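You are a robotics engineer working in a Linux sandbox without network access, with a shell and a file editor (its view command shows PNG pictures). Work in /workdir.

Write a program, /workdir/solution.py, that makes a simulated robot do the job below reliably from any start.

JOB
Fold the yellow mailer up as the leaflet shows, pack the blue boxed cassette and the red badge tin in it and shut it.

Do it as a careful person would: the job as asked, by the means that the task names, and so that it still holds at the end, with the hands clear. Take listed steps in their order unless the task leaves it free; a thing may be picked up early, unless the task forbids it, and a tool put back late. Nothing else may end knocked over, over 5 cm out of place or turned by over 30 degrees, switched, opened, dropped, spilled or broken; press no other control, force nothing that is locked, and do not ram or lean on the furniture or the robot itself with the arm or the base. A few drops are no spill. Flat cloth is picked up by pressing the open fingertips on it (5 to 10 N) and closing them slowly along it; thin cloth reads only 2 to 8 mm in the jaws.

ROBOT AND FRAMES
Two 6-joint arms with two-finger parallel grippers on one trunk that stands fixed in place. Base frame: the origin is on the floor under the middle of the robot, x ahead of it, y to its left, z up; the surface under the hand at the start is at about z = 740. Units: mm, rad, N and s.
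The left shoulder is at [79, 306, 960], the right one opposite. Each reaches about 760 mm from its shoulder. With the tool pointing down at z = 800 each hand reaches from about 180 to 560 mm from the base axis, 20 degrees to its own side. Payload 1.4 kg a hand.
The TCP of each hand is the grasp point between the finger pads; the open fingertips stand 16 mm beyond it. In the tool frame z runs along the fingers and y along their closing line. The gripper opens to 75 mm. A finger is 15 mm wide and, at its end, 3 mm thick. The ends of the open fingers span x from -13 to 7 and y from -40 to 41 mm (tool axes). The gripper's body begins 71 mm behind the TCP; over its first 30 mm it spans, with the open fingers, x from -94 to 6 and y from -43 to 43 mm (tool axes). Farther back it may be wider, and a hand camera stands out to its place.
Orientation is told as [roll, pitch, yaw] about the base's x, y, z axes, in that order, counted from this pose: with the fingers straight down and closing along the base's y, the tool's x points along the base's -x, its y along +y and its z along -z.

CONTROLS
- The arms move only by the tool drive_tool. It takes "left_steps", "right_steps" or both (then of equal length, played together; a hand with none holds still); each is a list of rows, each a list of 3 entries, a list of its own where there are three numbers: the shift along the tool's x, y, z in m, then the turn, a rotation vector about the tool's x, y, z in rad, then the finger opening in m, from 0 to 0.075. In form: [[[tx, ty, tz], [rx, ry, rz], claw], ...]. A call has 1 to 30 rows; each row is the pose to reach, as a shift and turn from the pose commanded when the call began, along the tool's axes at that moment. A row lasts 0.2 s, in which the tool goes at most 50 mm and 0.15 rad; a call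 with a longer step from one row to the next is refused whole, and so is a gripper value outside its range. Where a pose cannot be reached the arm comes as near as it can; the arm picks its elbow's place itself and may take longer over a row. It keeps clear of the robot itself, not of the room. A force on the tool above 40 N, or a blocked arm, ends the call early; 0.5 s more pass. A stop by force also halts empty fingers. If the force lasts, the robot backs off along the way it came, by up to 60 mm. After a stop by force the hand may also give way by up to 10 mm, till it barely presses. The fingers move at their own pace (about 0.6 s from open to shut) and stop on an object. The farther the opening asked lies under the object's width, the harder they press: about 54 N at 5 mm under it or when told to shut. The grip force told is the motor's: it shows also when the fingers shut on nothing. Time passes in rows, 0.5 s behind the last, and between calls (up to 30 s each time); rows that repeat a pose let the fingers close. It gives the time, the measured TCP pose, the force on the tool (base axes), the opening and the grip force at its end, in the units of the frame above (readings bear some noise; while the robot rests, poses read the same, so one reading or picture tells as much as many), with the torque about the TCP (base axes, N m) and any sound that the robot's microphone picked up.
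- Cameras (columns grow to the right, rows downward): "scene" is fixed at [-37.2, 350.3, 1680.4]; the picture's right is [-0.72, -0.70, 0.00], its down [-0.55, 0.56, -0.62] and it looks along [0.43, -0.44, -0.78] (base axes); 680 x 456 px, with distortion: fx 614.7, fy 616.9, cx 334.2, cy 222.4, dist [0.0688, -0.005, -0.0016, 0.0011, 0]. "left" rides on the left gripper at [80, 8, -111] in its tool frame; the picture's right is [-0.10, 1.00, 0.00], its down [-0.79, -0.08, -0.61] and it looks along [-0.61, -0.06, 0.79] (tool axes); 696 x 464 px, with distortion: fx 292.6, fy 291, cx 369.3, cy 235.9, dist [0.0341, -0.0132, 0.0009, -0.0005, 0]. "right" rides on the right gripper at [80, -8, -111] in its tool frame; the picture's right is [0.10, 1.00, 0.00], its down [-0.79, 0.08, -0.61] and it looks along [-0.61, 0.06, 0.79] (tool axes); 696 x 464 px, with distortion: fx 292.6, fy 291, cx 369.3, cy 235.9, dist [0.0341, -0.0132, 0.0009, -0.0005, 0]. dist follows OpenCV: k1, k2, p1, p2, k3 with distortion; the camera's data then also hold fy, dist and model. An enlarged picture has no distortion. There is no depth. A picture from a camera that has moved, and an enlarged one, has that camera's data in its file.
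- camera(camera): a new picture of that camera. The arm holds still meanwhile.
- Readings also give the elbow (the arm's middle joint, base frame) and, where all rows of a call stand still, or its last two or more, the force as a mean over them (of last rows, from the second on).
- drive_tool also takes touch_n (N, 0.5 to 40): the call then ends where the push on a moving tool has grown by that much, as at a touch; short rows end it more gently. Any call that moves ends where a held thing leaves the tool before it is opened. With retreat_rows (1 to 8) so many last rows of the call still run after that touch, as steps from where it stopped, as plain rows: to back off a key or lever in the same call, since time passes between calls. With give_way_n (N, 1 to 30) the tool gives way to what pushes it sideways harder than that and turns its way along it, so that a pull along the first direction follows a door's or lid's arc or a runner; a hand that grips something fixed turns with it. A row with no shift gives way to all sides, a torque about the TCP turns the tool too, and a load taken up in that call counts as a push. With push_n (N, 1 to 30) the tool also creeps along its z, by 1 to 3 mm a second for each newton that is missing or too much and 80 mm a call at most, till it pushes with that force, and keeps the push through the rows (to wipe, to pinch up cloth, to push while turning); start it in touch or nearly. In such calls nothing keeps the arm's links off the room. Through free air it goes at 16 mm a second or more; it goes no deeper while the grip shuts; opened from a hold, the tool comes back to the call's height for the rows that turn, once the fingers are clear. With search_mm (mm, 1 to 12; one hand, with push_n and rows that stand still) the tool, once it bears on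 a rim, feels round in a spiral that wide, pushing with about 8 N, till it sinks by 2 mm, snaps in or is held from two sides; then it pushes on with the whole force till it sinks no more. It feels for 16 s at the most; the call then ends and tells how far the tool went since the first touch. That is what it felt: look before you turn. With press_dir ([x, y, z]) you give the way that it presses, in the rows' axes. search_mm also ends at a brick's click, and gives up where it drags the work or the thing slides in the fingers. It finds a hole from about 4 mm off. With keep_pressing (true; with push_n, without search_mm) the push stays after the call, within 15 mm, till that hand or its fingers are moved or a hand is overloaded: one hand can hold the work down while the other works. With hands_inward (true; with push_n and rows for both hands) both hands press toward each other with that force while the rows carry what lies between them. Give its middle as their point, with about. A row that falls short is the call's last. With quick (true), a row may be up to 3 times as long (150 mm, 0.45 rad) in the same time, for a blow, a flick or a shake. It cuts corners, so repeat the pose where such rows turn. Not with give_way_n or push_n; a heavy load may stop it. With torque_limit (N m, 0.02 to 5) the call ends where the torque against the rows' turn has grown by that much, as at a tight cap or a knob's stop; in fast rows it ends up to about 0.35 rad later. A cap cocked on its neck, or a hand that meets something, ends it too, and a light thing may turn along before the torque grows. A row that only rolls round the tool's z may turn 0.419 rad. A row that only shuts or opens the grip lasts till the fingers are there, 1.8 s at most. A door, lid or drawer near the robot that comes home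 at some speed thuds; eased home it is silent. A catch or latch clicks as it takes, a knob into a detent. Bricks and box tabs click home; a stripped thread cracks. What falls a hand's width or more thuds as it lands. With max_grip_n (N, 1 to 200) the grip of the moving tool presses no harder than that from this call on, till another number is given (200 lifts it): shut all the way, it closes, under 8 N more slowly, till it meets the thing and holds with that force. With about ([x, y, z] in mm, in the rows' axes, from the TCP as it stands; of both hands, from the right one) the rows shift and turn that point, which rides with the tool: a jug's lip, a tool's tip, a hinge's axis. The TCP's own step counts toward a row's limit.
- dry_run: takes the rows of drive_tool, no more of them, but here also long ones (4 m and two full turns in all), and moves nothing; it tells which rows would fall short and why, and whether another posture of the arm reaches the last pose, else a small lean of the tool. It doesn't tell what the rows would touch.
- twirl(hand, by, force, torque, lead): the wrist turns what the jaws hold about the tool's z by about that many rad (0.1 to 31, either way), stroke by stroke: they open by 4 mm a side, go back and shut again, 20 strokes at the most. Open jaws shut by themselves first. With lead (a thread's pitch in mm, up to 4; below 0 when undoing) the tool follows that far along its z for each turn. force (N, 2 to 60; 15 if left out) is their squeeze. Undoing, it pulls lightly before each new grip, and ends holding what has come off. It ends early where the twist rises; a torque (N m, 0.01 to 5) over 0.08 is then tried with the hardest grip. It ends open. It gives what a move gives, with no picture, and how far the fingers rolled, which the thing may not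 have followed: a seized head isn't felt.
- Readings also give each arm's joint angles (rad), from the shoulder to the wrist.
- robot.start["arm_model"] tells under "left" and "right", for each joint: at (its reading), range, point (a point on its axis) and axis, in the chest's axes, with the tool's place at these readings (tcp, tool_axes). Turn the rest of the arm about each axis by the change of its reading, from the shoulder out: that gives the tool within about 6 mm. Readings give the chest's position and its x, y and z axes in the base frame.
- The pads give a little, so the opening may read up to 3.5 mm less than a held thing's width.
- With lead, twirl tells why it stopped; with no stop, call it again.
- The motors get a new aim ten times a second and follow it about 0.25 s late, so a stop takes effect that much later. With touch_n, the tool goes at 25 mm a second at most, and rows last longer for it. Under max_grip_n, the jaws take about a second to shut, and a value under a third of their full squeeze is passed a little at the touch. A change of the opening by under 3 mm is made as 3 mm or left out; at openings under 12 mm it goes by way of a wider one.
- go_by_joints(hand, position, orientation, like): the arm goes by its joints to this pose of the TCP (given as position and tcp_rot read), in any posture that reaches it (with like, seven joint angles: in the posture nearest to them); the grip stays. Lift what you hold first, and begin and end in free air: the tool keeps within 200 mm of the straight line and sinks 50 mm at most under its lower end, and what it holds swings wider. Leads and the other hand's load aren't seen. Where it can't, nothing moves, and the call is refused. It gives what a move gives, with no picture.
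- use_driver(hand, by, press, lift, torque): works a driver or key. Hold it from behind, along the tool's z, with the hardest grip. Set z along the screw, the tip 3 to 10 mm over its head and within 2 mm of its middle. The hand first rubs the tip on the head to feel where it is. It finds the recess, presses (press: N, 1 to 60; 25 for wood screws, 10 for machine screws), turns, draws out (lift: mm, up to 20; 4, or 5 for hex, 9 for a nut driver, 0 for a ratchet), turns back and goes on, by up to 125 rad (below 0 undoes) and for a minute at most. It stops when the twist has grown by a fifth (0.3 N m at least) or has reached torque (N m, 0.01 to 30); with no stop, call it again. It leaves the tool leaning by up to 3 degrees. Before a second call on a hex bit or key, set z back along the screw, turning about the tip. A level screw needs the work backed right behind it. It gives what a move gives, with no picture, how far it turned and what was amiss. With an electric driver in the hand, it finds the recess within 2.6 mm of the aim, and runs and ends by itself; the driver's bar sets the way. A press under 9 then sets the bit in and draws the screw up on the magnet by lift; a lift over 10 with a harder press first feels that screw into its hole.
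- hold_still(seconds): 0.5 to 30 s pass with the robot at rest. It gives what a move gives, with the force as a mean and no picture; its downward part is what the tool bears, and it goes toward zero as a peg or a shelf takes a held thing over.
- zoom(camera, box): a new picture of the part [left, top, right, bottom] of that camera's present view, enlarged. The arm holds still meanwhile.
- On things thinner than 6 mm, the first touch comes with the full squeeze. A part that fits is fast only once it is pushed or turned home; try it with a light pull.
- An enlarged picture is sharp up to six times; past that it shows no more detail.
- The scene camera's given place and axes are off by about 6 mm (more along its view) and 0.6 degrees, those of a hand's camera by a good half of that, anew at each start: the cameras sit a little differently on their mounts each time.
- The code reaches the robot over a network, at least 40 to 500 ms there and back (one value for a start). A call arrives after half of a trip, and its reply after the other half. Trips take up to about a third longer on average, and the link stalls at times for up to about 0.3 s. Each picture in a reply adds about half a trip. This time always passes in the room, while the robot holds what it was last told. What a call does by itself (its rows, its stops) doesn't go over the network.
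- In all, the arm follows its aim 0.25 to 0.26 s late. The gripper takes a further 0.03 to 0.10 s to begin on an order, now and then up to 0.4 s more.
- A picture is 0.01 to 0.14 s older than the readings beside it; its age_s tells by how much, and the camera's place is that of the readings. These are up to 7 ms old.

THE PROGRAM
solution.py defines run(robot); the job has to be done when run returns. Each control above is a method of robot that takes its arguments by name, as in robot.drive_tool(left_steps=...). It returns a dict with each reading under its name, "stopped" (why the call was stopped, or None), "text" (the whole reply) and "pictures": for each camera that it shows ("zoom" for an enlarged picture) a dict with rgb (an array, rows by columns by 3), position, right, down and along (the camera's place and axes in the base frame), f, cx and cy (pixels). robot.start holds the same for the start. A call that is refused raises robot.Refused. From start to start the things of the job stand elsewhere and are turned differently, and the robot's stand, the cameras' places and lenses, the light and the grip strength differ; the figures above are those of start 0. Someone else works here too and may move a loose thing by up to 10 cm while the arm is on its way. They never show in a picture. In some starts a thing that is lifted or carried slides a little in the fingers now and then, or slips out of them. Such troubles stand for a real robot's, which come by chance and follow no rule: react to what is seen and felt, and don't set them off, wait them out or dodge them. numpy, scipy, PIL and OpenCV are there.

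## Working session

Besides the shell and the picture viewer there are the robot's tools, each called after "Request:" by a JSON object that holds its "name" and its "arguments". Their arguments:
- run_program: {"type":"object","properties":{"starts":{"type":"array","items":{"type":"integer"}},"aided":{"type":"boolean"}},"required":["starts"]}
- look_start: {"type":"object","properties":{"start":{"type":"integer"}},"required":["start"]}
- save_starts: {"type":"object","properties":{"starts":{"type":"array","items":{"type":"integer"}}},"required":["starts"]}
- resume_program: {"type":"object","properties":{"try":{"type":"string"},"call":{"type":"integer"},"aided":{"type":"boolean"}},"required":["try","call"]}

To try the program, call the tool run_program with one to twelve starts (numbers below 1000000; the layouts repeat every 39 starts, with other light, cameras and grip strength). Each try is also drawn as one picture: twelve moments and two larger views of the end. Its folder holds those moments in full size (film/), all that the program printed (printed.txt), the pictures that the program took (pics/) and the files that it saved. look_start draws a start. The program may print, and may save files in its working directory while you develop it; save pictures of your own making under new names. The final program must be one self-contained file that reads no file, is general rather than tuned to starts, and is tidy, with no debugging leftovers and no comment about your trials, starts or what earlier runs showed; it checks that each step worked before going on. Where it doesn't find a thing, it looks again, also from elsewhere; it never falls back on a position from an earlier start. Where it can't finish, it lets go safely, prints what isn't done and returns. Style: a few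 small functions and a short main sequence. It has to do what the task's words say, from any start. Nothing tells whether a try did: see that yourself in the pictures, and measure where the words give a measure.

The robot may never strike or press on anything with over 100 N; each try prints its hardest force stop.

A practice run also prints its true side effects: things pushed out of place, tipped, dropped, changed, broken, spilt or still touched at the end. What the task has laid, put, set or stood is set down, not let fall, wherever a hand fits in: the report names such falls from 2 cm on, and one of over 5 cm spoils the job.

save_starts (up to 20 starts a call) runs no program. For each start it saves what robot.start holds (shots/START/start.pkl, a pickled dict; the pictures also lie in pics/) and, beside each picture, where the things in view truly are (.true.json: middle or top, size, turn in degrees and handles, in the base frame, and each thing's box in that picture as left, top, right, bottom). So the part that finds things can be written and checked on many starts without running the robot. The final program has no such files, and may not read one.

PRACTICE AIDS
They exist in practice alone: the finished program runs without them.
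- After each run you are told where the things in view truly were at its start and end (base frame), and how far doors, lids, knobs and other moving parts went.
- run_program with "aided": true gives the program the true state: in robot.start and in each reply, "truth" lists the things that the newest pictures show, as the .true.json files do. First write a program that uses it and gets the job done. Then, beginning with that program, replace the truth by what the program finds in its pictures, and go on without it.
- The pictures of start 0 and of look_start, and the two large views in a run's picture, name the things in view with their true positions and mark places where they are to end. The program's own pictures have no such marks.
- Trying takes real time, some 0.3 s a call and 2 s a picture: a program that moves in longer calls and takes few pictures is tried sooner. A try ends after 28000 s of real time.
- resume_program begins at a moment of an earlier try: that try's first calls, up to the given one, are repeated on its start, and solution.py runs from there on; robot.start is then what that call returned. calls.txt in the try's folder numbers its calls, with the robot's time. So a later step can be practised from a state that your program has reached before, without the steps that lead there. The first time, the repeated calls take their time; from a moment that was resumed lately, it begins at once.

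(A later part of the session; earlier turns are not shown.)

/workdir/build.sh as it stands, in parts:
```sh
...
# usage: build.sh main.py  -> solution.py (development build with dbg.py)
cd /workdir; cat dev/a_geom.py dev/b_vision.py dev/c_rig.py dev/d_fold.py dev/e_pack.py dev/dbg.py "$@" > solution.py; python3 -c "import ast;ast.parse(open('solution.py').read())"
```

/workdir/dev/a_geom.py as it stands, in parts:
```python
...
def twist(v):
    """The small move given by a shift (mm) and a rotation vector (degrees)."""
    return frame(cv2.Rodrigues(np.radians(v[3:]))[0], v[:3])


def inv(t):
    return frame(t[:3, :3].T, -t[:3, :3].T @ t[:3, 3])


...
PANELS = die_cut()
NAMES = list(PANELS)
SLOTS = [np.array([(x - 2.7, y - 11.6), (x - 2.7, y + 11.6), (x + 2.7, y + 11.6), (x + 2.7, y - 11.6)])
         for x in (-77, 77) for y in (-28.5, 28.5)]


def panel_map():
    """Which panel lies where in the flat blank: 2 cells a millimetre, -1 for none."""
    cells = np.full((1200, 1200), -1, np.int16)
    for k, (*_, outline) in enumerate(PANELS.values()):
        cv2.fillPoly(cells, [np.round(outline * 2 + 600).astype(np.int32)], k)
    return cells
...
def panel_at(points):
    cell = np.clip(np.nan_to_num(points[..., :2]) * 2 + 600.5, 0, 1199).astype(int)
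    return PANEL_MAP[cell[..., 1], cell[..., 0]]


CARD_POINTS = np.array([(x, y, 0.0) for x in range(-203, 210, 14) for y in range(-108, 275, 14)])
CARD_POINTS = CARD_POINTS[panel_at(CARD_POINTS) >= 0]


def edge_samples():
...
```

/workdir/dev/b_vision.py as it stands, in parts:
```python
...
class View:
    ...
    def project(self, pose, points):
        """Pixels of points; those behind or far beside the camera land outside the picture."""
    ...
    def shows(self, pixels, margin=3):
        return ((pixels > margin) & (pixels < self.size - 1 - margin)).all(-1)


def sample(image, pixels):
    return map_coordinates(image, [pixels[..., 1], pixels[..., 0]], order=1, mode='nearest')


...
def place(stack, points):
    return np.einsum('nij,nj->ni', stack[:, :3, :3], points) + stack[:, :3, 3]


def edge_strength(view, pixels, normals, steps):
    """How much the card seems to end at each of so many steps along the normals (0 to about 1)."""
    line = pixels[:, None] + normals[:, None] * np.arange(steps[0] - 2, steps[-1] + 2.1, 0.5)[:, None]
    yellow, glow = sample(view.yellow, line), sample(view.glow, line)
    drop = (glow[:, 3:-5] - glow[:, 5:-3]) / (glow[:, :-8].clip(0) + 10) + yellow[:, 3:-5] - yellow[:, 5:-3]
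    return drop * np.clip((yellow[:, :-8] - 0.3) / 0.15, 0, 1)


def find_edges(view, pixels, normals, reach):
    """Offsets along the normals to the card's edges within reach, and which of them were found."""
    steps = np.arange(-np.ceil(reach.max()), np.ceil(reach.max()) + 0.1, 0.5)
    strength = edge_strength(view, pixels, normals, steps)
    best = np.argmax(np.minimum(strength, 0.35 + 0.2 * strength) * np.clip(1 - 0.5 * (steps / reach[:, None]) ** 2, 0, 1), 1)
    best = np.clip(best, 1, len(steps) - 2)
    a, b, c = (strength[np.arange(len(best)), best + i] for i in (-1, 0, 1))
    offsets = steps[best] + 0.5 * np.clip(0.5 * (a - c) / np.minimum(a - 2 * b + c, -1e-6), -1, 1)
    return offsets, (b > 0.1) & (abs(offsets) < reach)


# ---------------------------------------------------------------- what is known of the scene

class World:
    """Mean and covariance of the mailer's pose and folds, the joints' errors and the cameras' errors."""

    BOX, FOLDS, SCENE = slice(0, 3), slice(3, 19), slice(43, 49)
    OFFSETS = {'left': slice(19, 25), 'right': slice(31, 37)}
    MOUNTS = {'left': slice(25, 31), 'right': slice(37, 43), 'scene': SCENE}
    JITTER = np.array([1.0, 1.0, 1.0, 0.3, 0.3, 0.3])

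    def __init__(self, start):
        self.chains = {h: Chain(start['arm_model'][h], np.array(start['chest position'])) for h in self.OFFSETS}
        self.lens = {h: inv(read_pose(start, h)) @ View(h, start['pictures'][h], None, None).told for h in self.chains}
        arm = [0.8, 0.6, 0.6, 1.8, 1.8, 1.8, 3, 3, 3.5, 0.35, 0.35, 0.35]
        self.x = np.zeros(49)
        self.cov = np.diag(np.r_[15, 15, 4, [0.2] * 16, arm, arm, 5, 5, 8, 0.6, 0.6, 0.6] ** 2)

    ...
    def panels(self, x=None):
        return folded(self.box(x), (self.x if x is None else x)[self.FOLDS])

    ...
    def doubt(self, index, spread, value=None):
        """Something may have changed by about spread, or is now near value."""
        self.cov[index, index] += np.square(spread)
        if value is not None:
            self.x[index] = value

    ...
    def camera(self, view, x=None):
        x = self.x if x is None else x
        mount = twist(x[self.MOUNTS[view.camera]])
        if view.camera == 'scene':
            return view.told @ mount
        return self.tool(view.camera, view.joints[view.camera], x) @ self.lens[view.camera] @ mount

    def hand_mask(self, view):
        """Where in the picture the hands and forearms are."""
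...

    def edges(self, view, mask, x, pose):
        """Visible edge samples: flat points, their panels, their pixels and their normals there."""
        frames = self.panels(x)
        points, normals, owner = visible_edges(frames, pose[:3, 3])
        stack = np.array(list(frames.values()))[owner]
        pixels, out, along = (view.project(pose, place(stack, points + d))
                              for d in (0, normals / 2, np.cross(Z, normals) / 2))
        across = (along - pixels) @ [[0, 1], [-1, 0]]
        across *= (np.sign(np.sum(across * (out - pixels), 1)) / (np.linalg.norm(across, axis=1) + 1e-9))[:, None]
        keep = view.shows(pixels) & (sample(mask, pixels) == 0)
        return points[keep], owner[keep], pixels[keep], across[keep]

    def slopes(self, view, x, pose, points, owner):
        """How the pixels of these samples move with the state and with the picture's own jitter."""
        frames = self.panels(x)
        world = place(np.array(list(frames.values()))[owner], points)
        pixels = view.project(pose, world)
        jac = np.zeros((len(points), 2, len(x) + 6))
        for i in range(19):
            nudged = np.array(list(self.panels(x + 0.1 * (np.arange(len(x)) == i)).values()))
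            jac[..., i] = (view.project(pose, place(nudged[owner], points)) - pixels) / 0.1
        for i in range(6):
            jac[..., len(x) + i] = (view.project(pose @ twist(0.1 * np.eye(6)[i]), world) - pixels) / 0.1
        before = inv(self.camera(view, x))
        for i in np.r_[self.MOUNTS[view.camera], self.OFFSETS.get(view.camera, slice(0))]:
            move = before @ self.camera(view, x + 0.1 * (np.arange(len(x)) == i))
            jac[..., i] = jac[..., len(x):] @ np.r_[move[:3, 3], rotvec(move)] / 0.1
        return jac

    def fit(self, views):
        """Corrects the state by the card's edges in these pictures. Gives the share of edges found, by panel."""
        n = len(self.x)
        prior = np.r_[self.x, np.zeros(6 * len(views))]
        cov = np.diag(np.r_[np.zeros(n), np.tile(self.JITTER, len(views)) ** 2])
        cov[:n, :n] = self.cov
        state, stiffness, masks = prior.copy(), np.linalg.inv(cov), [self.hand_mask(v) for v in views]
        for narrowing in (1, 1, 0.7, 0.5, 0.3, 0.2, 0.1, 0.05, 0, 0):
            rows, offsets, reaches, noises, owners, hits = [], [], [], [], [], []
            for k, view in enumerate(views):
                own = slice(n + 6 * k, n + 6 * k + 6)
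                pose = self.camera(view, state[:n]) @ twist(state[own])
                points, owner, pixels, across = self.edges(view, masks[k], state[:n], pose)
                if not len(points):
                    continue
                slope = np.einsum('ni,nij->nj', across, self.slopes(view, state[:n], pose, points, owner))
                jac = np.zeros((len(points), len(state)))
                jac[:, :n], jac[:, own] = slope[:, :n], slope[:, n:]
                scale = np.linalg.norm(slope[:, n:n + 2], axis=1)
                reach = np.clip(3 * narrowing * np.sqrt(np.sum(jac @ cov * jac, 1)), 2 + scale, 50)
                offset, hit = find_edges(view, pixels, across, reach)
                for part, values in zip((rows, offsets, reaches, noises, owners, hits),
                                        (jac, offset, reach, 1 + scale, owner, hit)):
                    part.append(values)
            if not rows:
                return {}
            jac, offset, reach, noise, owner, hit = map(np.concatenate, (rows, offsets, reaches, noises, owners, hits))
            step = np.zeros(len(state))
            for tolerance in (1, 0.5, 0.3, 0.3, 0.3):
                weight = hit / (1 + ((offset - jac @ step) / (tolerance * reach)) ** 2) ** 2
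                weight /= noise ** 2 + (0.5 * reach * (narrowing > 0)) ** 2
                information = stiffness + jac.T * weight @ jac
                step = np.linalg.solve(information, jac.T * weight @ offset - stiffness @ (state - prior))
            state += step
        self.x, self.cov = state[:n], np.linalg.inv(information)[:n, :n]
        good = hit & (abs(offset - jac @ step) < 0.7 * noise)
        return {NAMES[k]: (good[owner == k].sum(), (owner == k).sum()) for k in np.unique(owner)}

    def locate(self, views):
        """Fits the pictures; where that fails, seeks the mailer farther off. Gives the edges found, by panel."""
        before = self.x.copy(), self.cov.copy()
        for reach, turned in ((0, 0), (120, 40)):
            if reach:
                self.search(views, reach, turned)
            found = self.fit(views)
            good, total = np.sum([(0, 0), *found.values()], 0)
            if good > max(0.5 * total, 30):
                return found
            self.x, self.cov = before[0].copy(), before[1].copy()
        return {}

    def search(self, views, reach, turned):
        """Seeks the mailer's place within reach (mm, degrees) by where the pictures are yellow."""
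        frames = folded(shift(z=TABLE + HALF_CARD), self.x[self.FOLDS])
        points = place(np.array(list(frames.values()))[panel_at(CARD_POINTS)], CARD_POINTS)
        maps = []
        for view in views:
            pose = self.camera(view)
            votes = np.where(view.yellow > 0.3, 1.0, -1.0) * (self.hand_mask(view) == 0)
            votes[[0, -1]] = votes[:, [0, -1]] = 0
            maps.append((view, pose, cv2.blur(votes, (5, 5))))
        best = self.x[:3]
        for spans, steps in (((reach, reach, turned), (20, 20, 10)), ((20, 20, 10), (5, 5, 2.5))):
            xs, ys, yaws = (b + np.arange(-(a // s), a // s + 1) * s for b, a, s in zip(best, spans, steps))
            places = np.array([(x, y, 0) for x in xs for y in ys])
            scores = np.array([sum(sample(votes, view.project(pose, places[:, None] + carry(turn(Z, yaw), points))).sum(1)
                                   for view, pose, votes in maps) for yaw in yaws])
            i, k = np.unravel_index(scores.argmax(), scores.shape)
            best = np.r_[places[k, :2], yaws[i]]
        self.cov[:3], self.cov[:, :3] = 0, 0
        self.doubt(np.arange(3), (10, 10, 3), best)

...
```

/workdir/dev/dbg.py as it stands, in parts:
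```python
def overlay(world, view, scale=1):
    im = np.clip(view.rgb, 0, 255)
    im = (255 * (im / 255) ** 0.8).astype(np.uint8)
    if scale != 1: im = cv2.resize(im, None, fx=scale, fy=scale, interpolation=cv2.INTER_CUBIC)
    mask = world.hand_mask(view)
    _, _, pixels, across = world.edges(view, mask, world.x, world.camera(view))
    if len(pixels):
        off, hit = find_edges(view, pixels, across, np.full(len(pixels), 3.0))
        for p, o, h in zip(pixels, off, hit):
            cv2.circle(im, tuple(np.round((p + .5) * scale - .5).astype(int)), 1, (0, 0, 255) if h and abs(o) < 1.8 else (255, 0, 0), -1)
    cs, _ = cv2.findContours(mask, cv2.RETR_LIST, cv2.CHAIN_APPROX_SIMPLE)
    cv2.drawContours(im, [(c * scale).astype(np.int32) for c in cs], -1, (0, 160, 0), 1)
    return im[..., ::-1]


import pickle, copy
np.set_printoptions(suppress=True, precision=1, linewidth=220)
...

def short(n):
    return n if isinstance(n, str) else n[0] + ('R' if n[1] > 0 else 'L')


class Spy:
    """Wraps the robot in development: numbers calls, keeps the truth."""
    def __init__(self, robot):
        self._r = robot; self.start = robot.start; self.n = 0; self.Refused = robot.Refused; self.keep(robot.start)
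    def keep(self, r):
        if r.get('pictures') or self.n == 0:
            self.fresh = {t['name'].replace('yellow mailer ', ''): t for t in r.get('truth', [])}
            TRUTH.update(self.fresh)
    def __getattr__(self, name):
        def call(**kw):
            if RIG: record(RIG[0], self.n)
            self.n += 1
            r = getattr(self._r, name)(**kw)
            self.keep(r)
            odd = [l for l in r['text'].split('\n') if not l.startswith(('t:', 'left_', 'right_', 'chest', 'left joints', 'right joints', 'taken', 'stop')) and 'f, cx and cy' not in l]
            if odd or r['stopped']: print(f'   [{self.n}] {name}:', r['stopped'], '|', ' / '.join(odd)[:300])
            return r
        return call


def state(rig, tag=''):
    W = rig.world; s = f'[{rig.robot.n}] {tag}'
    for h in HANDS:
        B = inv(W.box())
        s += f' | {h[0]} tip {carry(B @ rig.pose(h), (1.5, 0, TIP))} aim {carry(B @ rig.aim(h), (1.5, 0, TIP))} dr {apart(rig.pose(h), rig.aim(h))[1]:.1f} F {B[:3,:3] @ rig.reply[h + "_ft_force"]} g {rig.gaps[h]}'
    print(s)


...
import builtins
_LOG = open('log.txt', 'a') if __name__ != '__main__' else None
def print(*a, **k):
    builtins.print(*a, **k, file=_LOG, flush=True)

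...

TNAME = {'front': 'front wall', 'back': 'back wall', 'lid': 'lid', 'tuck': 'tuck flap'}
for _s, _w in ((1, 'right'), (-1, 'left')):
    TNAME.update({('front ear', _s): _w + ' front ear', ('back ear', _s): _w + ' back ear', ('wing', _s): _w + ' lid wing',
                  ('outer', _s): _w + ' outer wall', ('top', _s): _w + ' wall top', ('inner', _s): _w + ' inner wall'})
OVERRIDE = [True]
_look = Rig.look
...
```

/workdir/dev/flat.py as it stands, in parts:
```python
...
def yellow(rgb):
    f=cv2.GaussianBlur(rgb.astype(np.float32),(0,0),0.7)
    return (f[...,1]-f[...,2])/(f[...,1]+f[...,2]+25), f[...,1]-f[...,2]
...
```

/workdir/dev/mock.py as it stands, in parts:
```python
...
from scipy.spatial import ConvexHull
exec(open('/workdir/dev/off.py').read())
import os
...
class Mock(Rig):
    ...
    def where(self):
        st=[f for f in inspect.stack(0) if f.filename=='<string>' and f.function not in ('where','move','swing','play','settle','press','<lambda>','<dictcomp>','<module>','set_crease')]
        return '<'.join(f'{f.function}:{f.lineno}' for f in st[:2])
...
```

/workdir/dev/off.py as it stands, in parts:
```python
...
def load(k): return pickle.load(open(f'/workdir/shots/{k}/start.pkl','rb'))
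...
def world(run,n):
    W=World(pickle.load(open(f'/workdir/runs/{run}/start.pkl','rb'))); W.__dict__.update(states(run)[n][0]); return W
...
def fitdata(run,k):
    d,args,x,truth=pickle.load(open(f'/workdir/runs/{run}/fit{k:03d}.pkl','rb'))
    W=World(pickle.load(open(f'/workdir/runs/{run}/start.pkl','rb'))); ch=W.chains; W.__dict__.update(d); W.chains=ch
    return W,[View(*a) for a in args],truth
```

View /tmp/m.png

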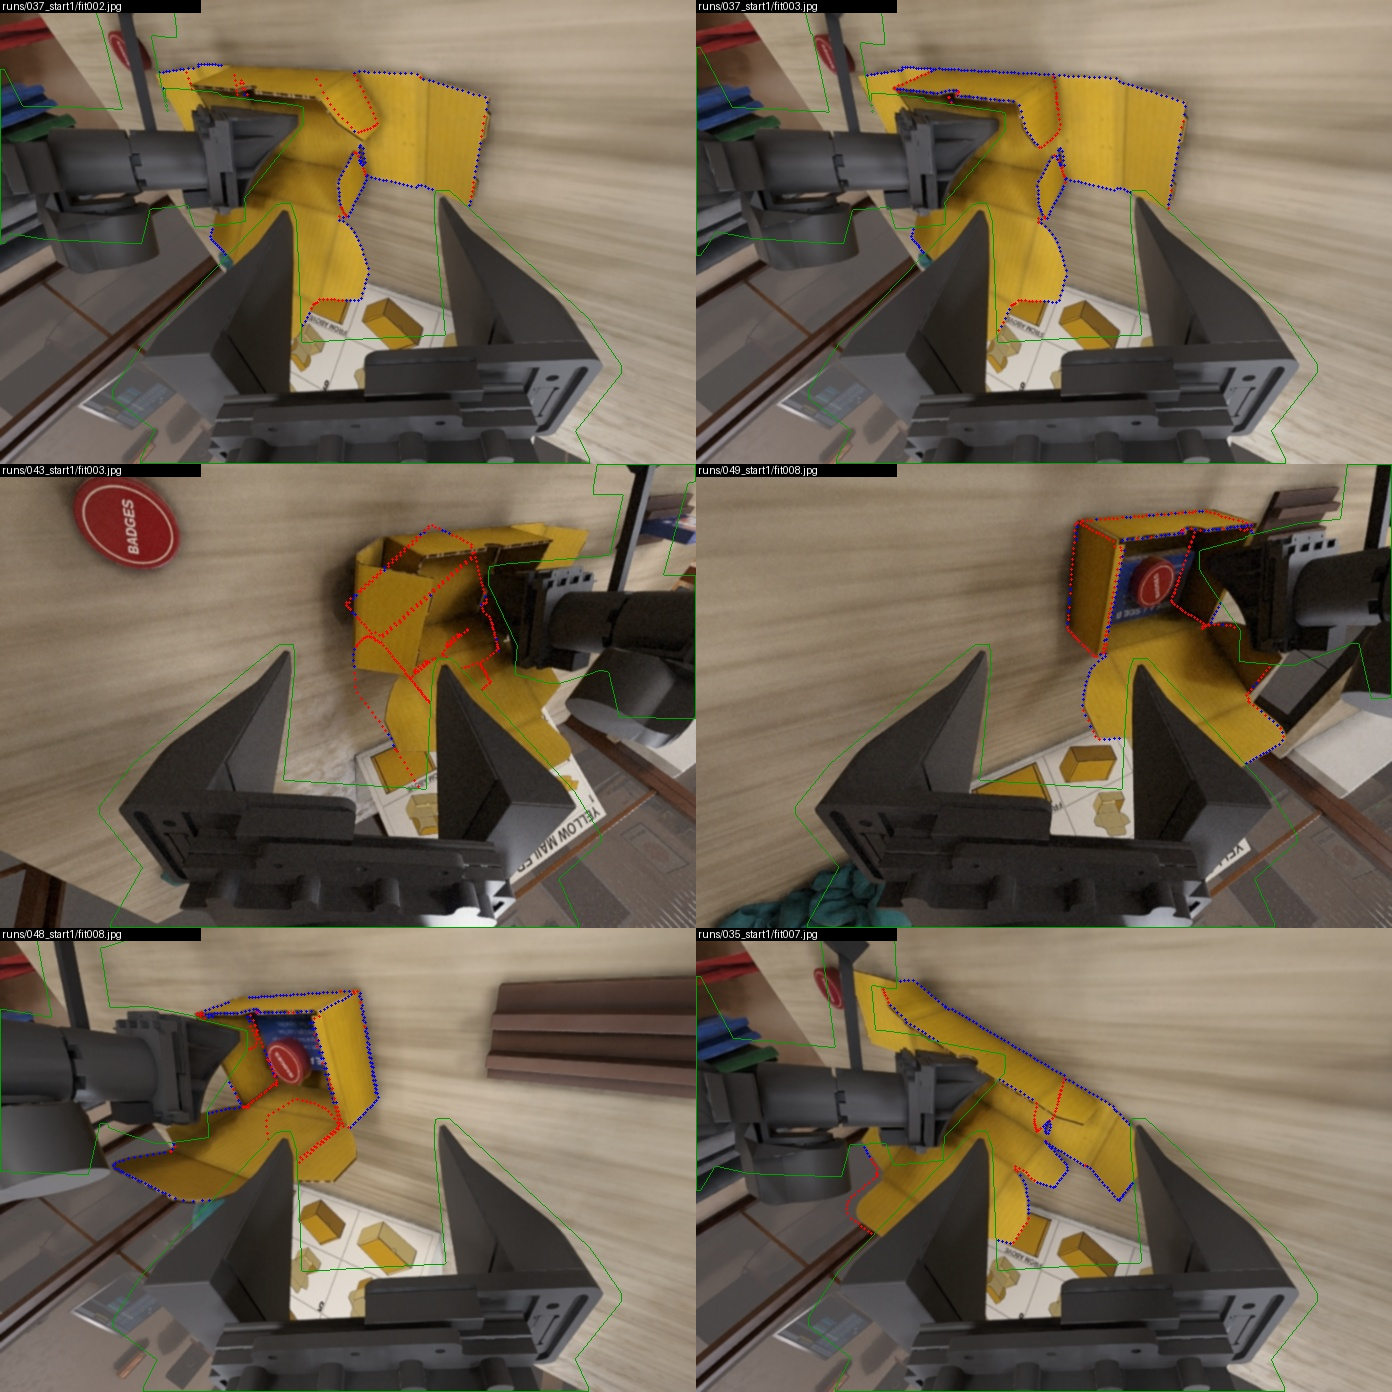

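```bash
cd /workdir; python3 - <<'E'
p='dev/b_vision.py'; s=open(p).read()
s=s.replace("""    drop = (glow[:, 3:-5] - glow[:, 5:-3]) / (glow[:, :-8].clip(0) + 10) + yellow[:, 3:-5] - yellow[:, 5:-3]
    return drop * np.clip((yellow[:, :-8] - 0.3) / 0.15, 0, 1)""",
"""    drop = (glow[:, 3:-5] - glow[:, 5:-3]) / (glow[:, :-8].clip(0) + 10)
    drop = np.maximum(drop, -RISE * drop) + yellow[:, 3:-5] - yellow[:, 5:-3]
    return drop * np.clip((yellow[:, :-8] - 0.3) / 0.15, 0, 1)""")
s=s.replace("def edge_strength(","RISE = 0.6\nLEAST = 0.06\n\n\ndef edge_strength(")
s=s.replace("return offsets, (b > 0.1) &","return offsets, (b > LEAST) &")
s=s.replace("""        state, stiffness, masks = prior.copy(), np.linalg.inv(cov), [self.hand_mask(v) for v in views]
""","""        state, stiffness = prior.copy(), np.linalg.inv(cov)
""")
s=s.replace("""                pose = self.camera(view, state[:n]) @ twist(state[own])
                points, owner, pixels, across = self.edges(view, masks[k], state[:n], pose)
""","""                view.pose = self.camera(view, state[:n]) @ twist(state[own])
                points, owner, pixels, across = self.edges(view, state[:n])
""")
s=s.replace("self.slopes(view, state[:n], pose, points, owner)","self.slopes(view, state[:n], points, owner)")
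s=s.replace("""    def edges(self, view, mask, x, pose):
        \"\"\"Visible edge samples: flat points, their panels, their pixels and their normals there.\"\"\"
        frames = self.panels(x)
""","""    def edges(self, view, x):
        \"\"\"Visible edge samples: flat points, their panels, their pixels and their normals there.\"\"\"
        frames, pose = self.panels(x), view.pose
""")
s=s.replace("(sample(mask, pixels) == 0)","(sample(view.mask, pixels) == 0)")
s=s.replace("""    def slopes(self, view, x, pose, points, owner):
        \"\"\"How the pixels of these samples move with the state and with the picture's own jitter.\"\"\"
        frames = self.panels(x)
""","""    def slopes(self, view, x, points, owner):
        \"\"\"How the pixels of these samples move with the state and with the picture's own jitter.\"\"\"
        frames, pose = self.panels(x), view.pose
""")
a=s.index("    def locate(self, views):"); b=s.index("    def search(self, views")
s=s[:a]+'''    def likeness(self, view, x):
        """How well a picture bears out a state: edges count for it, blank edges and faces that are not yellow against."""
        _, _, pixels, across = self.edges(view, x)
        strength = edge_strength(view, pixels, across, (-2, 2)).max(1) if len(pixels) else np.zeros(0)
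        faces = view.project(view.pose, place(np.array(list(self.panels(x).values()))[CARD_OWNER], CARD_POINTS))
        return np.sum(np.clip(strength / (2 * LEAST), 0, 1) - 0.5) - 1.5 * sample(view.bare, faces[view.shows(faces)]).sum()

    def scan(self, views, name, prior, spread):
        """Tries all angles of a crease, with the next panel along it carried along or kept level. Takes the best."""
        low, high, step, child = SCANS[name if isinstance(name, str) else name[0]]
        child = child if isinstance(name, str) or child is None else (child, name[1])
        index, states = 2 + NAMES.index(name), [self.x]
        for angle in np.arange(low, high, step):
            states.append(self.x.copy())
            states[-1][index] = angle
            if child:
                states.append(states[-1].copy())
                states[-1][2 + NAMES.index(child)] -= angle - self.x[index]
        surprise = np.minimum(((np.array(states) - prior) / (spread + 3))[:, self.FOLDS] ** 2 / 2, np.where(spread > 2.5, CAPS[0], CAPS[1])[self.FOLDS])
        scores = [sum(self.likeness(v, x) for v in views) for x in states] - surprise.sum(1)
        self.x = states[np.argmax(scores + 1.5 * (np.arange(len(states)) == 0))]

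    def locate(self, views):
        """Fits the pictures, seeking panels and the whole mailer farther off where need be. Tells whether it worked."""
        prior, cov = self.x.copy(), self.cov.copy()
        for view in views:
            view.mask = self.hand_mask(view)
            view.bare = cv2.erode(((view.yellow < 0.3) & (view.mask == 0)).astype(np.uint8), np.ones((5, 5), np.uint8))
        for reach in (0, 120):
            guess = prior.copy()
            for _ in range(3):
                self.x, self.cov = guess.copy(), cov.copy()
                self.doubt(np.arange(19), 4 * (guess != prior)[:19])
                if reach:
                    self.search(views, reach, 40)
                counts = self.fit(views)
                self.counts = counts
                fitted = self.x
                for name in NAMES[1:]:
                    good, total = counts[BRANCHES[name]].sum(0)
                    if total > 5 and good < 0.6 * total and name[0] != 'top':
                        self.scan(views, name, prior, np.sqrt(np.diag(cov)))
                changed = abs(self.x - fitted) > 4
                guess[changed], self.x = self.x[changed], fitted
                if not changed.any():
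                    break
            good, total = counts.sum(0)
            if good > max(0.6 * total, 30):
                return True
        self.x, self.cov = prior, cov
        return False

'''+s[b:]
s=s.replace("""            if not rows:
                return {}""","""            if not rows:
                return np.zeros((len(NAMES), 2))""")
s=s.replace("""        return {NAMES[k]: (good[owner == k].sum(), (owner == k).sum()) for k in np.unique(owner)}""",
"""        return np.array([(good[owner == k].sum(), (owner == k).sum()) for k in range(len(NAMES))])""")
s=s.replace("Gives the share of edges found, by panel.","Gives the samples found and sought, by panel.")
s=s.replace("(self.hand_mask(view) == 0)\n            votes[[0","(view.mask == 0)\n            votes[[0")
s=s.replace("np.array(list(frames.values()))[panel_at(CARD_POINTS)]","np.array(list(frames.values()))[CARD_OWNER]")
s=s.replace("""# ---------------------------------------------------------------- what is known of the scene
""","""# ---------------------------------------------------------------- what is known of the scene

CAPS = [4, 10]
# The range and the step in which a crease's angle is sought, and the panel that prolongs its own.
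SCANS = {'front': (-4, 130, 3, None), 'back': (-3, 120, 1.5, 'lid'), 'lid': (-60, 100, 2, 'tuck'), 'tuck': (-40, 130, 4, None),
         'front ear': (-40, 130, 4, None), 'back ear': (-40, 130, 4, None), 'wing': (-20, 130, 4, None),
         'outer': (-2, 100, 2, 'inner'), 'inner': (-70, 120, 4, None)}

""")
open(p,'w').write(s)
p='dev/a_geom.py'; s=open(p).read()
s=s.replace("CARD_POINTS = CARD_POINTS[panel_at(CARD_POINTS) >= 0]\n","CARD_POINTS = CARD_POINTS[panel_at(CARD_POINTS) >= 0]\nCARD_OWNER = panel_at(CARD_POINTS)\n")
s=s.replace("NAMES = list(PANELS)\n","""NAMES = list(PANELS)


def branch(name):
    \"\"\"The numbers of a panel and of all that hang on it.\"\"\"
    return [NAMES.index(name)] + [k for child in NAMES if PANELS[child][0] == name for k in branch(child)]


BRANCHES = {name: branch(name) for name in NAMES}
""")
open(p,'w').write(s)
p='dev/dbg.py'; s=open(p).read()
s=s.replace("""    mask = world.hand_mask(view)
    _, _, pixels, across = world.edges(view, mask, world.x, world.camera(view))""","""    mask = view.mask
    _, _, pixels, across = world.edges(view, world.x)""")
open(p,'w').write(s)
E
cat > /tmp/ev.py <<'E'
exec(open('/workdir/dev/off.py').read())
import glob,re,time,os
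src=open('/workdir/dev/dbg.py').read(); exec(src[:src.index('import pickle, copy')]); exec(src[src.index('TNAME = {'):src.index('OVERRIDE = [')]); exec(src[src.index('def short'):src.index('class Spy')])
def cases():
    out=[]
    for log in sorted(glob.glob('/workdir/runs/0*/log.txt')):
        run=log.split('/')[-2]
        if int(run[:3])<27: continue
        last=0
        for l in open(log):
            m=re.match(r'\[(\d+)\] fit(\d+) \w+ found (0|\[)',l)
            if m:
                k=int(m[2])
                if 'tilt' in l and int(re.search(r'tilt (\d+)',l)[1])>4: continue
                prev=k-1 if (m[3]=='0') else k
                if os.path.exists(f'/workdir/runs/{run}/fit{prev:03d}.pkl'): out.append((run,prev,'!' in l or 'OVERRIDE' in l,l))
    return out
def one(run,k,l,save=None):
    W,vs,T=fitdata(run,k); prior=W.x.copy()
    t=time.process_time(); ok=W.locate(vs); t=time.process_time()-t
    s=f'{run[:3]}_{run[9:]}:{k} {int(ok)} {W.counts.sum(0)} {t:.1f}s'; bad=not ok
    for n in NAMES[1:]:
        m=re.search(r' '+short(n)+r' -?\d+/(-?\d+)',l.replace('front ear','front_ear').replace('back ear','back_ear')) if 'ear' not in short(n) else re.search(r' '+short(n)+r' -?\d+/(-?\d+)',l)
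        tr=float(m[1]) if m else (0 if abs(T.get(TNAME[n],{'now':9})['now'])<2 and abs(prior[2+NAMES.index(n)])<2 else None)
        if tr is not None and abs(W.angle(n)-tr)>6: s+=f' {short(n)} {prior[2+NAMES.index(n)]:.0f}>{W.angle(n):.0f}/{tr:.0f}'; bad=True
    if save: cv2.imwrite(save,np.hstack([overlay(W,v) for v in vs]))
    return bad,s,t,W
if __name__=='__main__':
    for a in sys.argv[2:]: exec(a)
    C=cases(); mode=sys.argv[1]
    C=[c for c in C if c[2]] if mode=='hard' else [c for c in C if not c[2]][::3]
    nb=0; tt=0; sh=[]
    for run,k,h,l in C:
        bad,s,t,W=one(run,k,l); nb+=bad; tt+=t; sh.append(W.counts[:,0].sum()/max(1,W.counts[:,1].sum()))
        if bad: print(s,flush=True)
    print(mode,len(C),'bad',nb,'time',tt/len(C),'share',np.percentile(sh,[0,10,50,90])*100)
E
export OMP_NUM_THREADS=1 OPENBLAS_NUM_THREADS=1; (timeout 570 python3 /tmp/ev.py hard > /tmp/hard.txt 2>&1 &  timeout 570 python3 /tmp/ev.py easy > /tmp/easy.txt 2>&1; wait); cat /tmp/easy.txt /tmp/hard.txt | cut -c1-200
```

```text
048_1:2 1 [524 763] 9.5s front earR 90>83/90 innerL 91>101/93
049_1:9 0 [ 78 243] 26.3s
052_1:1 1 [269 333] 2.4s outerL 90>98/90 innerL 91>83/93
053_1:2 1 [254 309] 2.6s innerR 90>81/89
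055_1:1 1 [269 333] 2.7s outerL 90>98/90 innerL 91>83/93
easy 42 bad 5 time 1.7439214021190474 share [32.1 75.7 82.7 87.7]
027_0:28 1 [390 497] 10.0s tuck 29>3/-3 wingL 0>0/-7
027_0:34 1 [396 498] 11.1s outerR -0>8/0
027_1:22 1 [347 491] 24.4s tuck 29>14/8 wingR -0>3/-7
028_1:2 0 [ 45 301] 70.4s back 83>83/14 lid -5>-5/18
028_1:5 1 [367 497] 5.4s back earR -0>-0/-30
028_1:6 1 [ 95 131] 2.6s back 85>85/75 tuck 30>29/71 back earR -30>-30/-23 back earL -30>-30/-23
028_1:7 1 [320 382] 2.0s front earR 0>0/-14
029_0:2 0 [314 613] 63.8s back 83>83/-0 lid -5>-5/21
029_0:5 0 [148 552] 70.8s lid -5>-5/74 tuck 30>30/-4
029_0:7 0 [12 79] 5.9s front 25>25/34 back 83>83/0
029_0:9 1 [346 392] 1.8s front earR 0>0/-24
030_1:4 1 [328 416] 0.4s back earR -15>-15/-27
030_1:6 1 [141 198] 5.5s lid -23>-23/-15
030_1:7 1 [350 406] 35.6s front earR -15>-15/-0
030_1:10 1 [479 606] 58.4s front earR -15>-12/-0
030_1:13 1 [384 465] 0.4s front earR -15>-15/-6
030_1:16 1 [208 307] 2.0s front 78>124/73 front earR 82>82/72
030_1:17 0 [ 38 221] 30.5s front earL 83>83/73
030_1:19 1 [141 225] 11.6s lid -21>-13/-22
031_1:2 1 [298 377] 0.4s back earR -15>-15/-24
031_1:9 1 [216 287] 3.5s front 78>125/80 front earL 75>75/57
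```

```bash
cd /workdir; grep -n -i "click\|sound\|heard" runs/04[3-9]*/log.txt runs/05*/log.txt | cut -c1-220 | head -20; cut -c1-230 runs/047_start1/log.txt | sed "s/('blue.*//" | head -40
```

```text
runs/044_start1/log.txt:9:   [352] drive_tool: None | heard: click, click
runs/047_start1/log.txt:9:   [348] drive_tool: None | heard: click, click
runs/047_start1/log.txt:21:   [391] drive_tool: None | heard: click, click
resumed ('043_start1', 327) 0.5665581556223387
[332] lifted r tips [  -6. -151.   48.   -6. -151.   48.] aim-pose [4. 5. 5.] F [ 3. -6. -3.] gap 0.0 front=92 back=85 front earR=86 back earR=85 outerR=22 topR=11 innerR=46 front earL=90 back earL=90 innerL=24 [([388.0, -171.0, 7
[334] up r tips [ -2. -84.  46.  -2. -57.  73.] aim-pose [ 0. -0. -1.] F [ 3. -4.  1.] gap 38.1 front=92 back=85 front earR=92 back earR=91 outerR=90 topR=37 innerR=46 front earL=90 back earL=90 innerL=24 [([389.0, -171.0, 741.0],
[339] creased r tips [  4. -83.  12.   3. -55.  42.] aim-pose [-5. -2.  6.] F [-2. -8.  9.] gap 41.0 front=89 back=86 lid=-25 front earR=89 back earR=89 outerR=89 topR=98 front earL=90 back earL=86 innerL=24 [([389.0, -170.0, 741.
   [341] drive_tool: stopped in row 6 (right hand): the held thing left the tool; the commanded pose is now the measured one | 
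[343] down r tips [  3. -82.   3.   3. -49.   4.] aim-pose [-5. -3. -4.] F [-4. -1.  5.] gap 33.3 front=89 back=86 front earR=89 back earR=89 outerR=89 topR=98 innerR=59 front earL=90 back earL=86 innerL=24 [([389.0, -170.0, 741.0
[345] squeezed r tips [ -0. -84.   3.  -0. -75.   3.] aim-pose [-2. -1. -5.] F [-5. -1. 22.] gap 9.0 front=89 back=86 front earR=90 back earR=90 outerR=90 topR=79 innerR=101 front earL=90 back earL=86 innerL=24 [([388.0, -171.0, 7
[347] open r tips [  -0. -102.    4.   -0.  -72.    3.] aim-pose [-2.  7. -6.] F [-8. -3. 22.] gap 29.8 front=89 back=86 front earR=90 back earR=90 outerR=90 topR=80 innerR=100 front earL=90 back earL=86 innerL=24 [([388.0, -171.0
   [348] drive_tool: None | heard: click, click
[353] pressed r tips [ -2. -79.  63.  -2. -79.  63.] aim-pose [ 3. -0.  7.] F [-8. -2. 24.] gap 0.0 front=89 back=88 front earR=90 back earR=90 outerR=90 topR=92 innerR=88 front earL=90 back earL=86 innerL=24 [([388.0, -171.0, 741
[357] fit1 r found [154 305] box [ 384.  -169.9  -90.4] err [-4.   1.1  1.6] tilt 0 front 88/89 back 88/88 lid -24/-25 front earR 90/90 outerR 90/90 topR 90/91 front earL 91/90 back earL 91/86! innerL 24/24
[366] fit2 l found [244 344] box [ 387.7 -169.   -90.2] err [-6.3  5.   0.8] tilt 0 front 88/89 back 88/88 lid -24/-25 front earR 90/90 back earR 90/90 outerR 90/90 topR 90/92 innerR 90/89 front earL 89/86 innerL 24/24
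[372] lifted l tips [ -6. 150.  47.  -6. 150.  47.] aim-pose [ 4. -4.  6.] F [ 6. -1. -4.] gap 0.0 front=89 back=88 front earR=90 back earR=90 outerR=90 topR=92 innerR=89 front earL=86 back earL=86 outerL=22 topL=7 innerL=39 [([39
[374] up l tips [ 0. 58. 74.  0. 85. 47.] aim-pose [-2. -1. -3.] F [-4.  7.  6.] gap 38.1 front=89 front earR=90 back earR=90 outerR=90 topR=92 innerR=88 front earL=91 back earL=91 outerL=90 topL=28 innerL=41 [([398.0, -188.0, 741
[378] creased l tips [ 7. 42. 44. 10. 69. 13.] aim-pose [-10.  16.   4.] F [-2.  7. 19.] gap 41.0 front=89 back=88 front earR=90 outerR=90 topR=92 innerR=88 front earL=89 back earL=89 outerL=88 topL=98 innerL=39 [([404.0, -190.0, 
   [380] drive_tool: stopped in row 6 (left hand): the held thing left the tool; the commanded pose is now the measured one | 
[382] down l tips [ 4. 42.  7.  4. 75.  4.] aim-pose [-6. 10. -6.] F [-4.  7.  5.] gap 33.3 front=89 back=88 front earR=90 outerR=90 topR=92 innerR=88 front earL=89 back earL=89 outerL=89 topL=98 innerL=59 [([401.0, -183.0, 741.0]
   [383] drive_tool: stopped in row 16 (left hand): the held thing left the tool; the commanded pose is now the measured one | 
[385] squeezed l tips [ 1. 72.  6.  1. 80.  6.] aim-pose [-3.  4. -8.] F [-0. -2. 12.] gap 8.6 front=89 back=88 front earR=90 outerR=90 topR=92 innerR=88 front earL=90 back earL=90 outerL=90 topL=74 innerL=107 [([398.0, -179.0, 74
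[387] open l tips [ 0. 69.  6.  1. 99.  6.] aim-pose [-3. -4. -8.] F [-4.  4. 14.] gap 29.4 front=89 back=88 front earR=90 outerR=90 topR=93 innerR=88 front earL=90 back earL=90 outerL=90 topL=77 innerL=104 [([398.0, -180.0, 741.0
   [391] drive_tool: None | heard: click, click
[392] pressed l tips [ 3. 78. 65.  3. 78. 65.] aim-pose [-1. -3.  4.] F [-6.  4. 23.] gap 0.0 front=89 back=88 front earR=90 outerR=90 topR=93 innerR=88 front earL=90 back earL=90 outerL=90 topL=87 innerL=94 [([396.0, -178.0, 742.
[396] fit3 l found [214 306] box [ 390.1 -171.4  -91. ] err [-3.9  5.6  1. ] tilt 0 front 89/89 back 89/89 lid -24/-25 front earR 90/90 back earR 90/90 outerR 90/90 topR 90/93 innerR 90/88 front earL 90/90 topL 90/86 innerL 90/93
[402] fit4 lr found [473 703] box [ 392.  -171.7  -90.9] err [-2.   5.3  1.1] tilt 0 front earR 90/90 back earR 90/90 outerR 90/90 topR 90/92 innerR 90/88 front earL 90/90 back earL 90/90 outerL 90/90 topL 91/86! innerL 91/93
```

```bash
cd /workdir; python3 - <<'E'
p='dev/b_vision.py'; s=open(p).read()
a=s.index("    def scan(self, views"); b=s.index("    def search(self, views")
s=s[:a]+'''    def scan(self, views, name, expected):
        """The angle of a crease that the pictures bear out best, if that is clearly not the present one."""
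        index = 2 + NAMES.index(name)
        angles = np.r_[self.x[index], np.arange(*SCANS[name if isinstance(name, str) else name[0]])]
        scores = [sum(self.likeness(v, np.where(np.arange(len(self.x)) == index, a, self.x)) for v in views) for a in angles]
        return angles[np.argmax(scores - np.minimum(abs(angles - expected) / 8, 4) + 3 * (angles == angles[0]))]

    def adjust(self, views):
        """Fits the pictures, trying other angles for doubtful creases whose edges are missing. Gives the share found."""
        guess, cov = self.x.copy(), self.cov.copy()
        counts = self.fit(views)
        changed = False
        for index, name in enumerate(NAMES[1:], 3):
            good, total = counts[BRANCHES[name]].sum(0)
            if cov[index, index] > 25 and good < 0.7 * total and counts[:, 0].sum() > 0.4 * counts[:, 1].sum():
                angle = self.scan(views, name, guess[index])
                if abs(angle - self.x[index]) > 4:
                    guess[index], self.x[index], changed = angle, angle, True
        if changed:
            self.x, self.cov = guess, cov
            counts = self.fit(views)
        self.counts = counts
        return counts[:, 0].sum() / max(counts[:, 1].sum(), 60)

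    def locate(self, views):
        """Finds the mailer in pictures: as expected, else folded as when last seen, else farther off."""
        for view in views:
            view.mask = self.hand_mask(view)
            view.bare = cv2.erode(((view.yellow < 0.3) & (view.mask == 0)).astype(np.uint8), np.ones((5, 5), np.uint8))
        prior, cov, results = self.x.copy(), self.cov.copy(), []
        guesses = [prior[self.FOLDS]] + [self.seen] * (abs(self.seen - prior[self.FOLDS]).max() > 12)
        for reach, folds in [(reach, folds) for reach in (0, 120) for folds in guesses]:
            self.x, self.cov = prior.copy(), cov.copy()
            self.x[self.FOLDS] = folds
            if reach:
                self.search(views, reach, 40)
            share = self.adjust(views)
            if share > 0.55:
                results.append((sum(self.likeness(v, self.x) for v in views) - 6 * len(results), self.x, self.cov))
            if share > 0.75:
                break
        _, self.x, self.cov = max(results, key=lambda result: result[0], default=(0, prior, cov))
        if results:
            self.seen = self.x[self.FOLDS].copy()
        return bool(results)

'''+s[b:]
a=s.index("CAPS = [4, 10]"); b=s.index("class World")
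s=s[:a]+'''# The range and the step in which a crease's angle is sought.
SCANS = {'front': (-4, 105, 3), 'back': (-3, 105, 1.5), 'lid': (-50, 95, 2), 'tuck': (-30, 120, 4), 'wing': (-12, 120, 4),
         'front ear': (-36, 115, 4), 'back ear': (-36, 115, 4), 'outer': (0, 95, 3), 'top': (0, 100, 10), 'inner': (-40, 110, 4)}


'''+s[b:]
s=s.replace("        self.x = np.zeros(49)\n","        self.x, self.seen = np.zeros(49), np.zeros(16)\n")
open(p,'w').write(s)
p='/tmp/ev.py'; s=open(p).read()
s=s.replace("    W,vs,T=fitdata(run,k); prior=W.x.copy()\n","""    W,vs,T=fitdata(run,k); prior=W.x.copy()
    W.seen=pickle.load(open(f'/workdir/runs/{run}/fit{k-1:03d}.pkl','rb'))[2][3:19] if k>1 else prior[3:19].copy()
    for n in ('inner','outer','top'):
        for sd in (1,-1):
            i=2+NAMES.index((n,sd))
            if abs(prior[i]-W.seen[i-3])>30: W.doubt(i,6)
""")
open(p,'w').write(s)
E
export OMP_NUM_THREADS=1 OPENBLAS_NUM_THREADS=1; (timeout 570 python3 /tmp/ev.py hard > /tmp/hard.txt 2>&1 &  timeout 570 python3 /tmp/ev.py easy > /tmp/easy.txt 2>&1; wait); cat /tmp/easy.txt /tmp/hard.txt | cut -c1-170
```

```text
Traceback (most recent call last):
  File "/tmp/ev.py", line 39, in <module>
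    bad,s,t,W=one(run,k,l); nb+=bad; tt+=t; sh.append(W.counts[:,0].sum()/max(1,W.counts[:,1].sum()))
              ~~~^^^^^^^^^
  File "/tmp/ev.py", line 25, in one
    t=time.process_time(); ok=W.locate(vs); t=time.process_time()-t
                              ~~~~~~~~^^^^
  File "<string>", line 268, in locate
TypeError: can't multiply sequence by non-int of type 'numpy.bool'
Traceback (most recent call last):
  File "/tmp/ev.py", line 39, in <module>
    bad,s,t,W=one(run,k,l); nb+=bad; tt+=t; sh.append(W.counts[:,0].sum()/max(1,W.counts[:,1].sum()))
              ~~~^^^^^^^^^
  File "/tmp/ev.py", line 25, in one
    t=time.process_time(); ok=W.locate(vs); t=time.process_time()-t
                              ~~~~~~~~^^^^
  File "<string>", line 268, in locate
TypeError: can't multiply sequence by non-int of type 'numpy.bool'
```

```bash
cd /workdir; python3 - <<'E'
p='dev/b_vision.py'; s=open(p).read()
s=s.replace("guesses = [prior[self.FOLDS]] + [self.seen] * (abs(self.seen - prior[self.FOLDS]).max() > 12)","guesses = [prior[self.FOLDS]] + ([self.seen] if abs(self.seen - prior[self.FOLDS]).max() > 12 else [])")
open(p,'w').write(s)
E
export OMP_NUM_THREADS=1 OPENBLAS_NUM_THREADS=1; (timeout 570 python3 /tmp/ev.py hard > /tmp/hard.txt 2>&1 &  timeout 570 python3 /tmp/ev.py easy > /tmp/easy.txt 2>&1; wait); cat /tmp/easy.txt /tmp/hard.txt | cut -c1-170
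```

```text
049_1:9 0 [ 47 217] 1.7s
easy 42 bad 1 time 0.33909677035714286 share [21.7 75.2 83.  87.7]
027_0:28 1 [251 443] 8.3s back 83>61/15 lid -5>-2/84 tuck 29>84/-3 wingL 0>0/-7
027_1:22 0 [252 636] 2.3s back 83>83/10 lid -5>-5/84 tuck 29>29/8 wingR -0>-0/-7 wingL 0>0/-10
027_6:23 0 [224 475] 7.7s back 83>83/16 lid -5>-5/82 tuck 15>15/-18
028_1:2 0 [229 663] 2.2s back 83>83/14 lid -5>-5/18
028_1:5 1 [192 519] 4.0s back earR -0>-0/-30 back earL -0>-0/-30
028_1:6 1 [ 96 131] 0.9s back 85>85/75 tuck 30>29/71 back earR -30>-30/-23 back earL -30>-30/-23
028_1:7 1 [105 332] 2.8s tuck 71>70/62 front earR 0>0/-14 front earL 0>0/-14
029_0:7 0 [ 52 117] 3.2s front 25>25/34 back 83>83/0
029_0:9 1 [317 409] 0.8s front earR 0>0/-24 front earL 0>0/-24
030_1:4 1 [328 416] 0.4s back earR -15>-15/-27
030_1:6 1 [134 191] 0.5s back 83>83/112 lid -23>-23/-15
030_1:10 0 [ 59 641] 2.0s front 84>84/24 back 84>84/77 front earR -15>-15/-0 front earL -15>-15/-0
030_1:13 1 [384 465] 0.4s front earR -15>-15/-6
030_1:16 1 [ 23 159] 1.4s front earR 82>82/72
030_1:17 0 [ 24 206] 1.2s front earL 83>83/73
030_1:19 0 [ 27 216] 1.5s front earL 73>73/65
031_1:2 1 [298 377] 0.4s back earR -15>-15/-24
031_1:6 1 [ 22 198] 1.1s back 86>85/79
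031_1:7 1 [ 37 202] 1.7s front earR 83>83/71
031_1:9 1 [ 39 201] 1.6s front earL 75>75/57
031_1:10 0 [ 55 216] 1.2s front 89>89/76 back 89>89/73 outerR 90>90/8 innerR 90>90/41
031_1:12 0 [ 30 213] 1.1s front 89>89/75 back 89>89/74 topR 90>90/60 front earL 90>90/74 topL 90>90/18 innerL 90>90/66
034_1:2 0 [ 41 248] 1.1s front 88>88/81 outerR 90>90/51 topR 90>90/28 innerR 90>90/71
034_1:4 1 [ 28 224] 1.7s outerR 51>36/49 topR 28>90/32 innerL 90>35/49
035_1:2 1 [312 376] 0.4s back earR -15>-15/-26
036_1:2 0 [146 275] 0.6s back 73>73/93
036_1:4 0 [ 32 249] 1.1s topR 90>90/32 innerR 90>90/71 back earL 92>92/101
037_1:1 1 [165 250] 0.6s back 74>74/67
037_1:2 1 [165 233] 0.5s front 78>78/92 front earR 83>83/98
037_1:4 1 [579 838] 1.2s front earR 103>103/85
037_1:5 1 [278 360] 0.4s front earR 85>103/85
038_1:2 0 [ 23 233] 1.0s topR 90>90/39 innerR 90>90/65
043_1:2 0 [ 36 250] 1.1s topR 90>90/38 innerR 90>90/62
043_1:6 1 [ 66 398] 4.9s front 88>88/71 topR 11>13/0 innerR 79>81/94 topL 90>-5/47 innerL 90>90/44
043_1:8 1 [434 766] 8.4s topR 0>5/16 innerR 94>73/61 back earL 90>93/86 outerL 90>89/9 topL 47>91/47 innerL 44>97/44
045_1:1 0 [ 41 295] 0.5s topR 90>90/46 innerR 90>90/27
046_1:1 1 [260 351] 0.6s innerR 90>90/109
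046_1:3 1 [274 362] 0.2s topR 90>90/73
048_1:10 1 [ 36 264] 0.5s lid 2>2/8 wingL 99>99/86
049_1:8 1 [234 295] 0.2s wingL 97>95/88
051_1:4 1 [392 619] 1.1s lid 90>88/11 tuck 90>83/55 wingL 88>88/81
052_1:3 0 [235 538] 2.4s tuck 90>90/67
053_1:4 1 [396 635] 1.3s lid 90>88/19 tuck 90>85/55 wingL 88>88/81
hard 66 bad 43 time 1.8219650062272725 share [ 8.9 12.7 67.5 79. ]
```

```bash
cd /workdir; cat > /tmp/e2.py <<'E'
import sys; A=sys.argv[1:]; __name__='x'
exec(open('/tmp/ev.py').read())
C={(c[0][:3]+'_'+c[0][9:]+':'+str(c[1])):c for c in cases()}
ims=[]
for a in A:
    run,k,h,l=C[a]
    W,vs,T=fitdata(run,k); W.seen=W.x[3:19].copy()
    for view in vs:
        view.mask = W.hand_mask(view)
        view.bare = cv2.erode(((view.yellow < 0.3) & (view.mask == 0)).astype(np.uint8), np.ones((5, 5), np.uint8))
    print(a,np.sqrt(np.diag(W.cov))[:19]); print(W.adjust(vs),W.x[:19]); print(l[:250])
    ims+= [overlay(W,v) for v in vs]
if len(ims)%2: ims.append(ims[-1]*0)
cv2.imwrite('/tmp/m.png',np.vstack([np.hstack(ims[i:i+2]) for i in range(0,len(ims),2)]))
E
python3 /tmp/e2.py 030_1:17 030_1:19 049_1:9 031_1:9
```

```text
030_1:17 [ 3.5  3.5  2.   3.8  0.6  0.8  0.9  2.5  1.1  0.2  0.1  0.2  0.7 12.   0.8  0.2  0.1  0.2  0.5]
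0.5191489361702127 [ 376.3 -175.1  -90.6   73.6   74.9  -20.7   23.3   72.5   82.2   -0.1   -0.1   -0.    22.6   78.7  -21.9    0.1    0.     0.    23.9]
[327] fit18 l found 0 box [ 376.  -167.6  -90.6] err [-3.   6.4  0.4] tilt 0 front 73/76 back 75/75 lid -21/-22 front earR 72/72 back earR 82/83 innerR 23/23 front earL 83/73! back earL -22/-22

030_1:19 [ 4.6  4.6  2.9  3.8  3.1  0.8  0.9  2.5  1.1  0.2  0.1  0.2  0.7 12.1 12.   0.2  0.1  0.2  0.5]
0.5108225108225108 [ 381.3 -175.9  -90.3   72.4   74.1  -20.6   23.2   72.5   82.1   -0.1   -0.1   -0.    22.6   68.9   84.6    0.1    0.     0.    23.9]
[335] fit20 l found 0 box [ 376.  -167.6  -90.6] err [-3.   6.4  0.4] tilt 0 front 73/73 back 75/69! lid -21/-22 front earR 72/72 back earR 82/83 innerR 23/23 front earL 73/65! back earL 83/83

049_1:9 [ 3.5  3.5  1.1  0.2  0.2  6.   0.7  2.5  2.  10.   0.4  1.6  1.4  2.5  2.1  3.   0.3  1.8  1.7]
0.40336134453781514 [379.3  -2.4 -89.   88.8  89.3 -23.3  22.6  90.2  89.9  50.8  90.3  90.6  89.9  90.1  90.1  87.9  90.   87.2  90.7]
[506] fit10 r found 0 box [377.   -2.2 -88.1] err [-8.   8.8  1.9] tilt 0 front 89/90 back 89/90 back earR 90/90 wingR 45/46 outerR 90/90 topR 90/90 front earL 90/90 back earL 90/90 wingL 88/88 outerL 90/90 topL 87/87 innerL 91/93

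031_1:9 [ 3.6  3.5  2.   1.4  3.1  1.   1.6  2.4  1.2  0.2  0.2  0.2  0.7  2.9 12.   0.2  0.1  0.2  0.5]
0.6877828054298643 [ 387.7 -174.4  -89.9   77.7   74.9  -23.8   22.7   71.    85.1   -0.1   -0.1   -0.    22.8   75.2   85.8    0.1    0.     0.    23.9]
[263] fit9 l found [150 223] box [ 387.4 -173.7  -89.9] err [0.4 0.3 1.1] tilt 0 front 78/80 back 74/73 lid -24/-25 front earR 71/71 back earR 85/85 innerR 23/23 front earL 75/57! back earL 87/86
```

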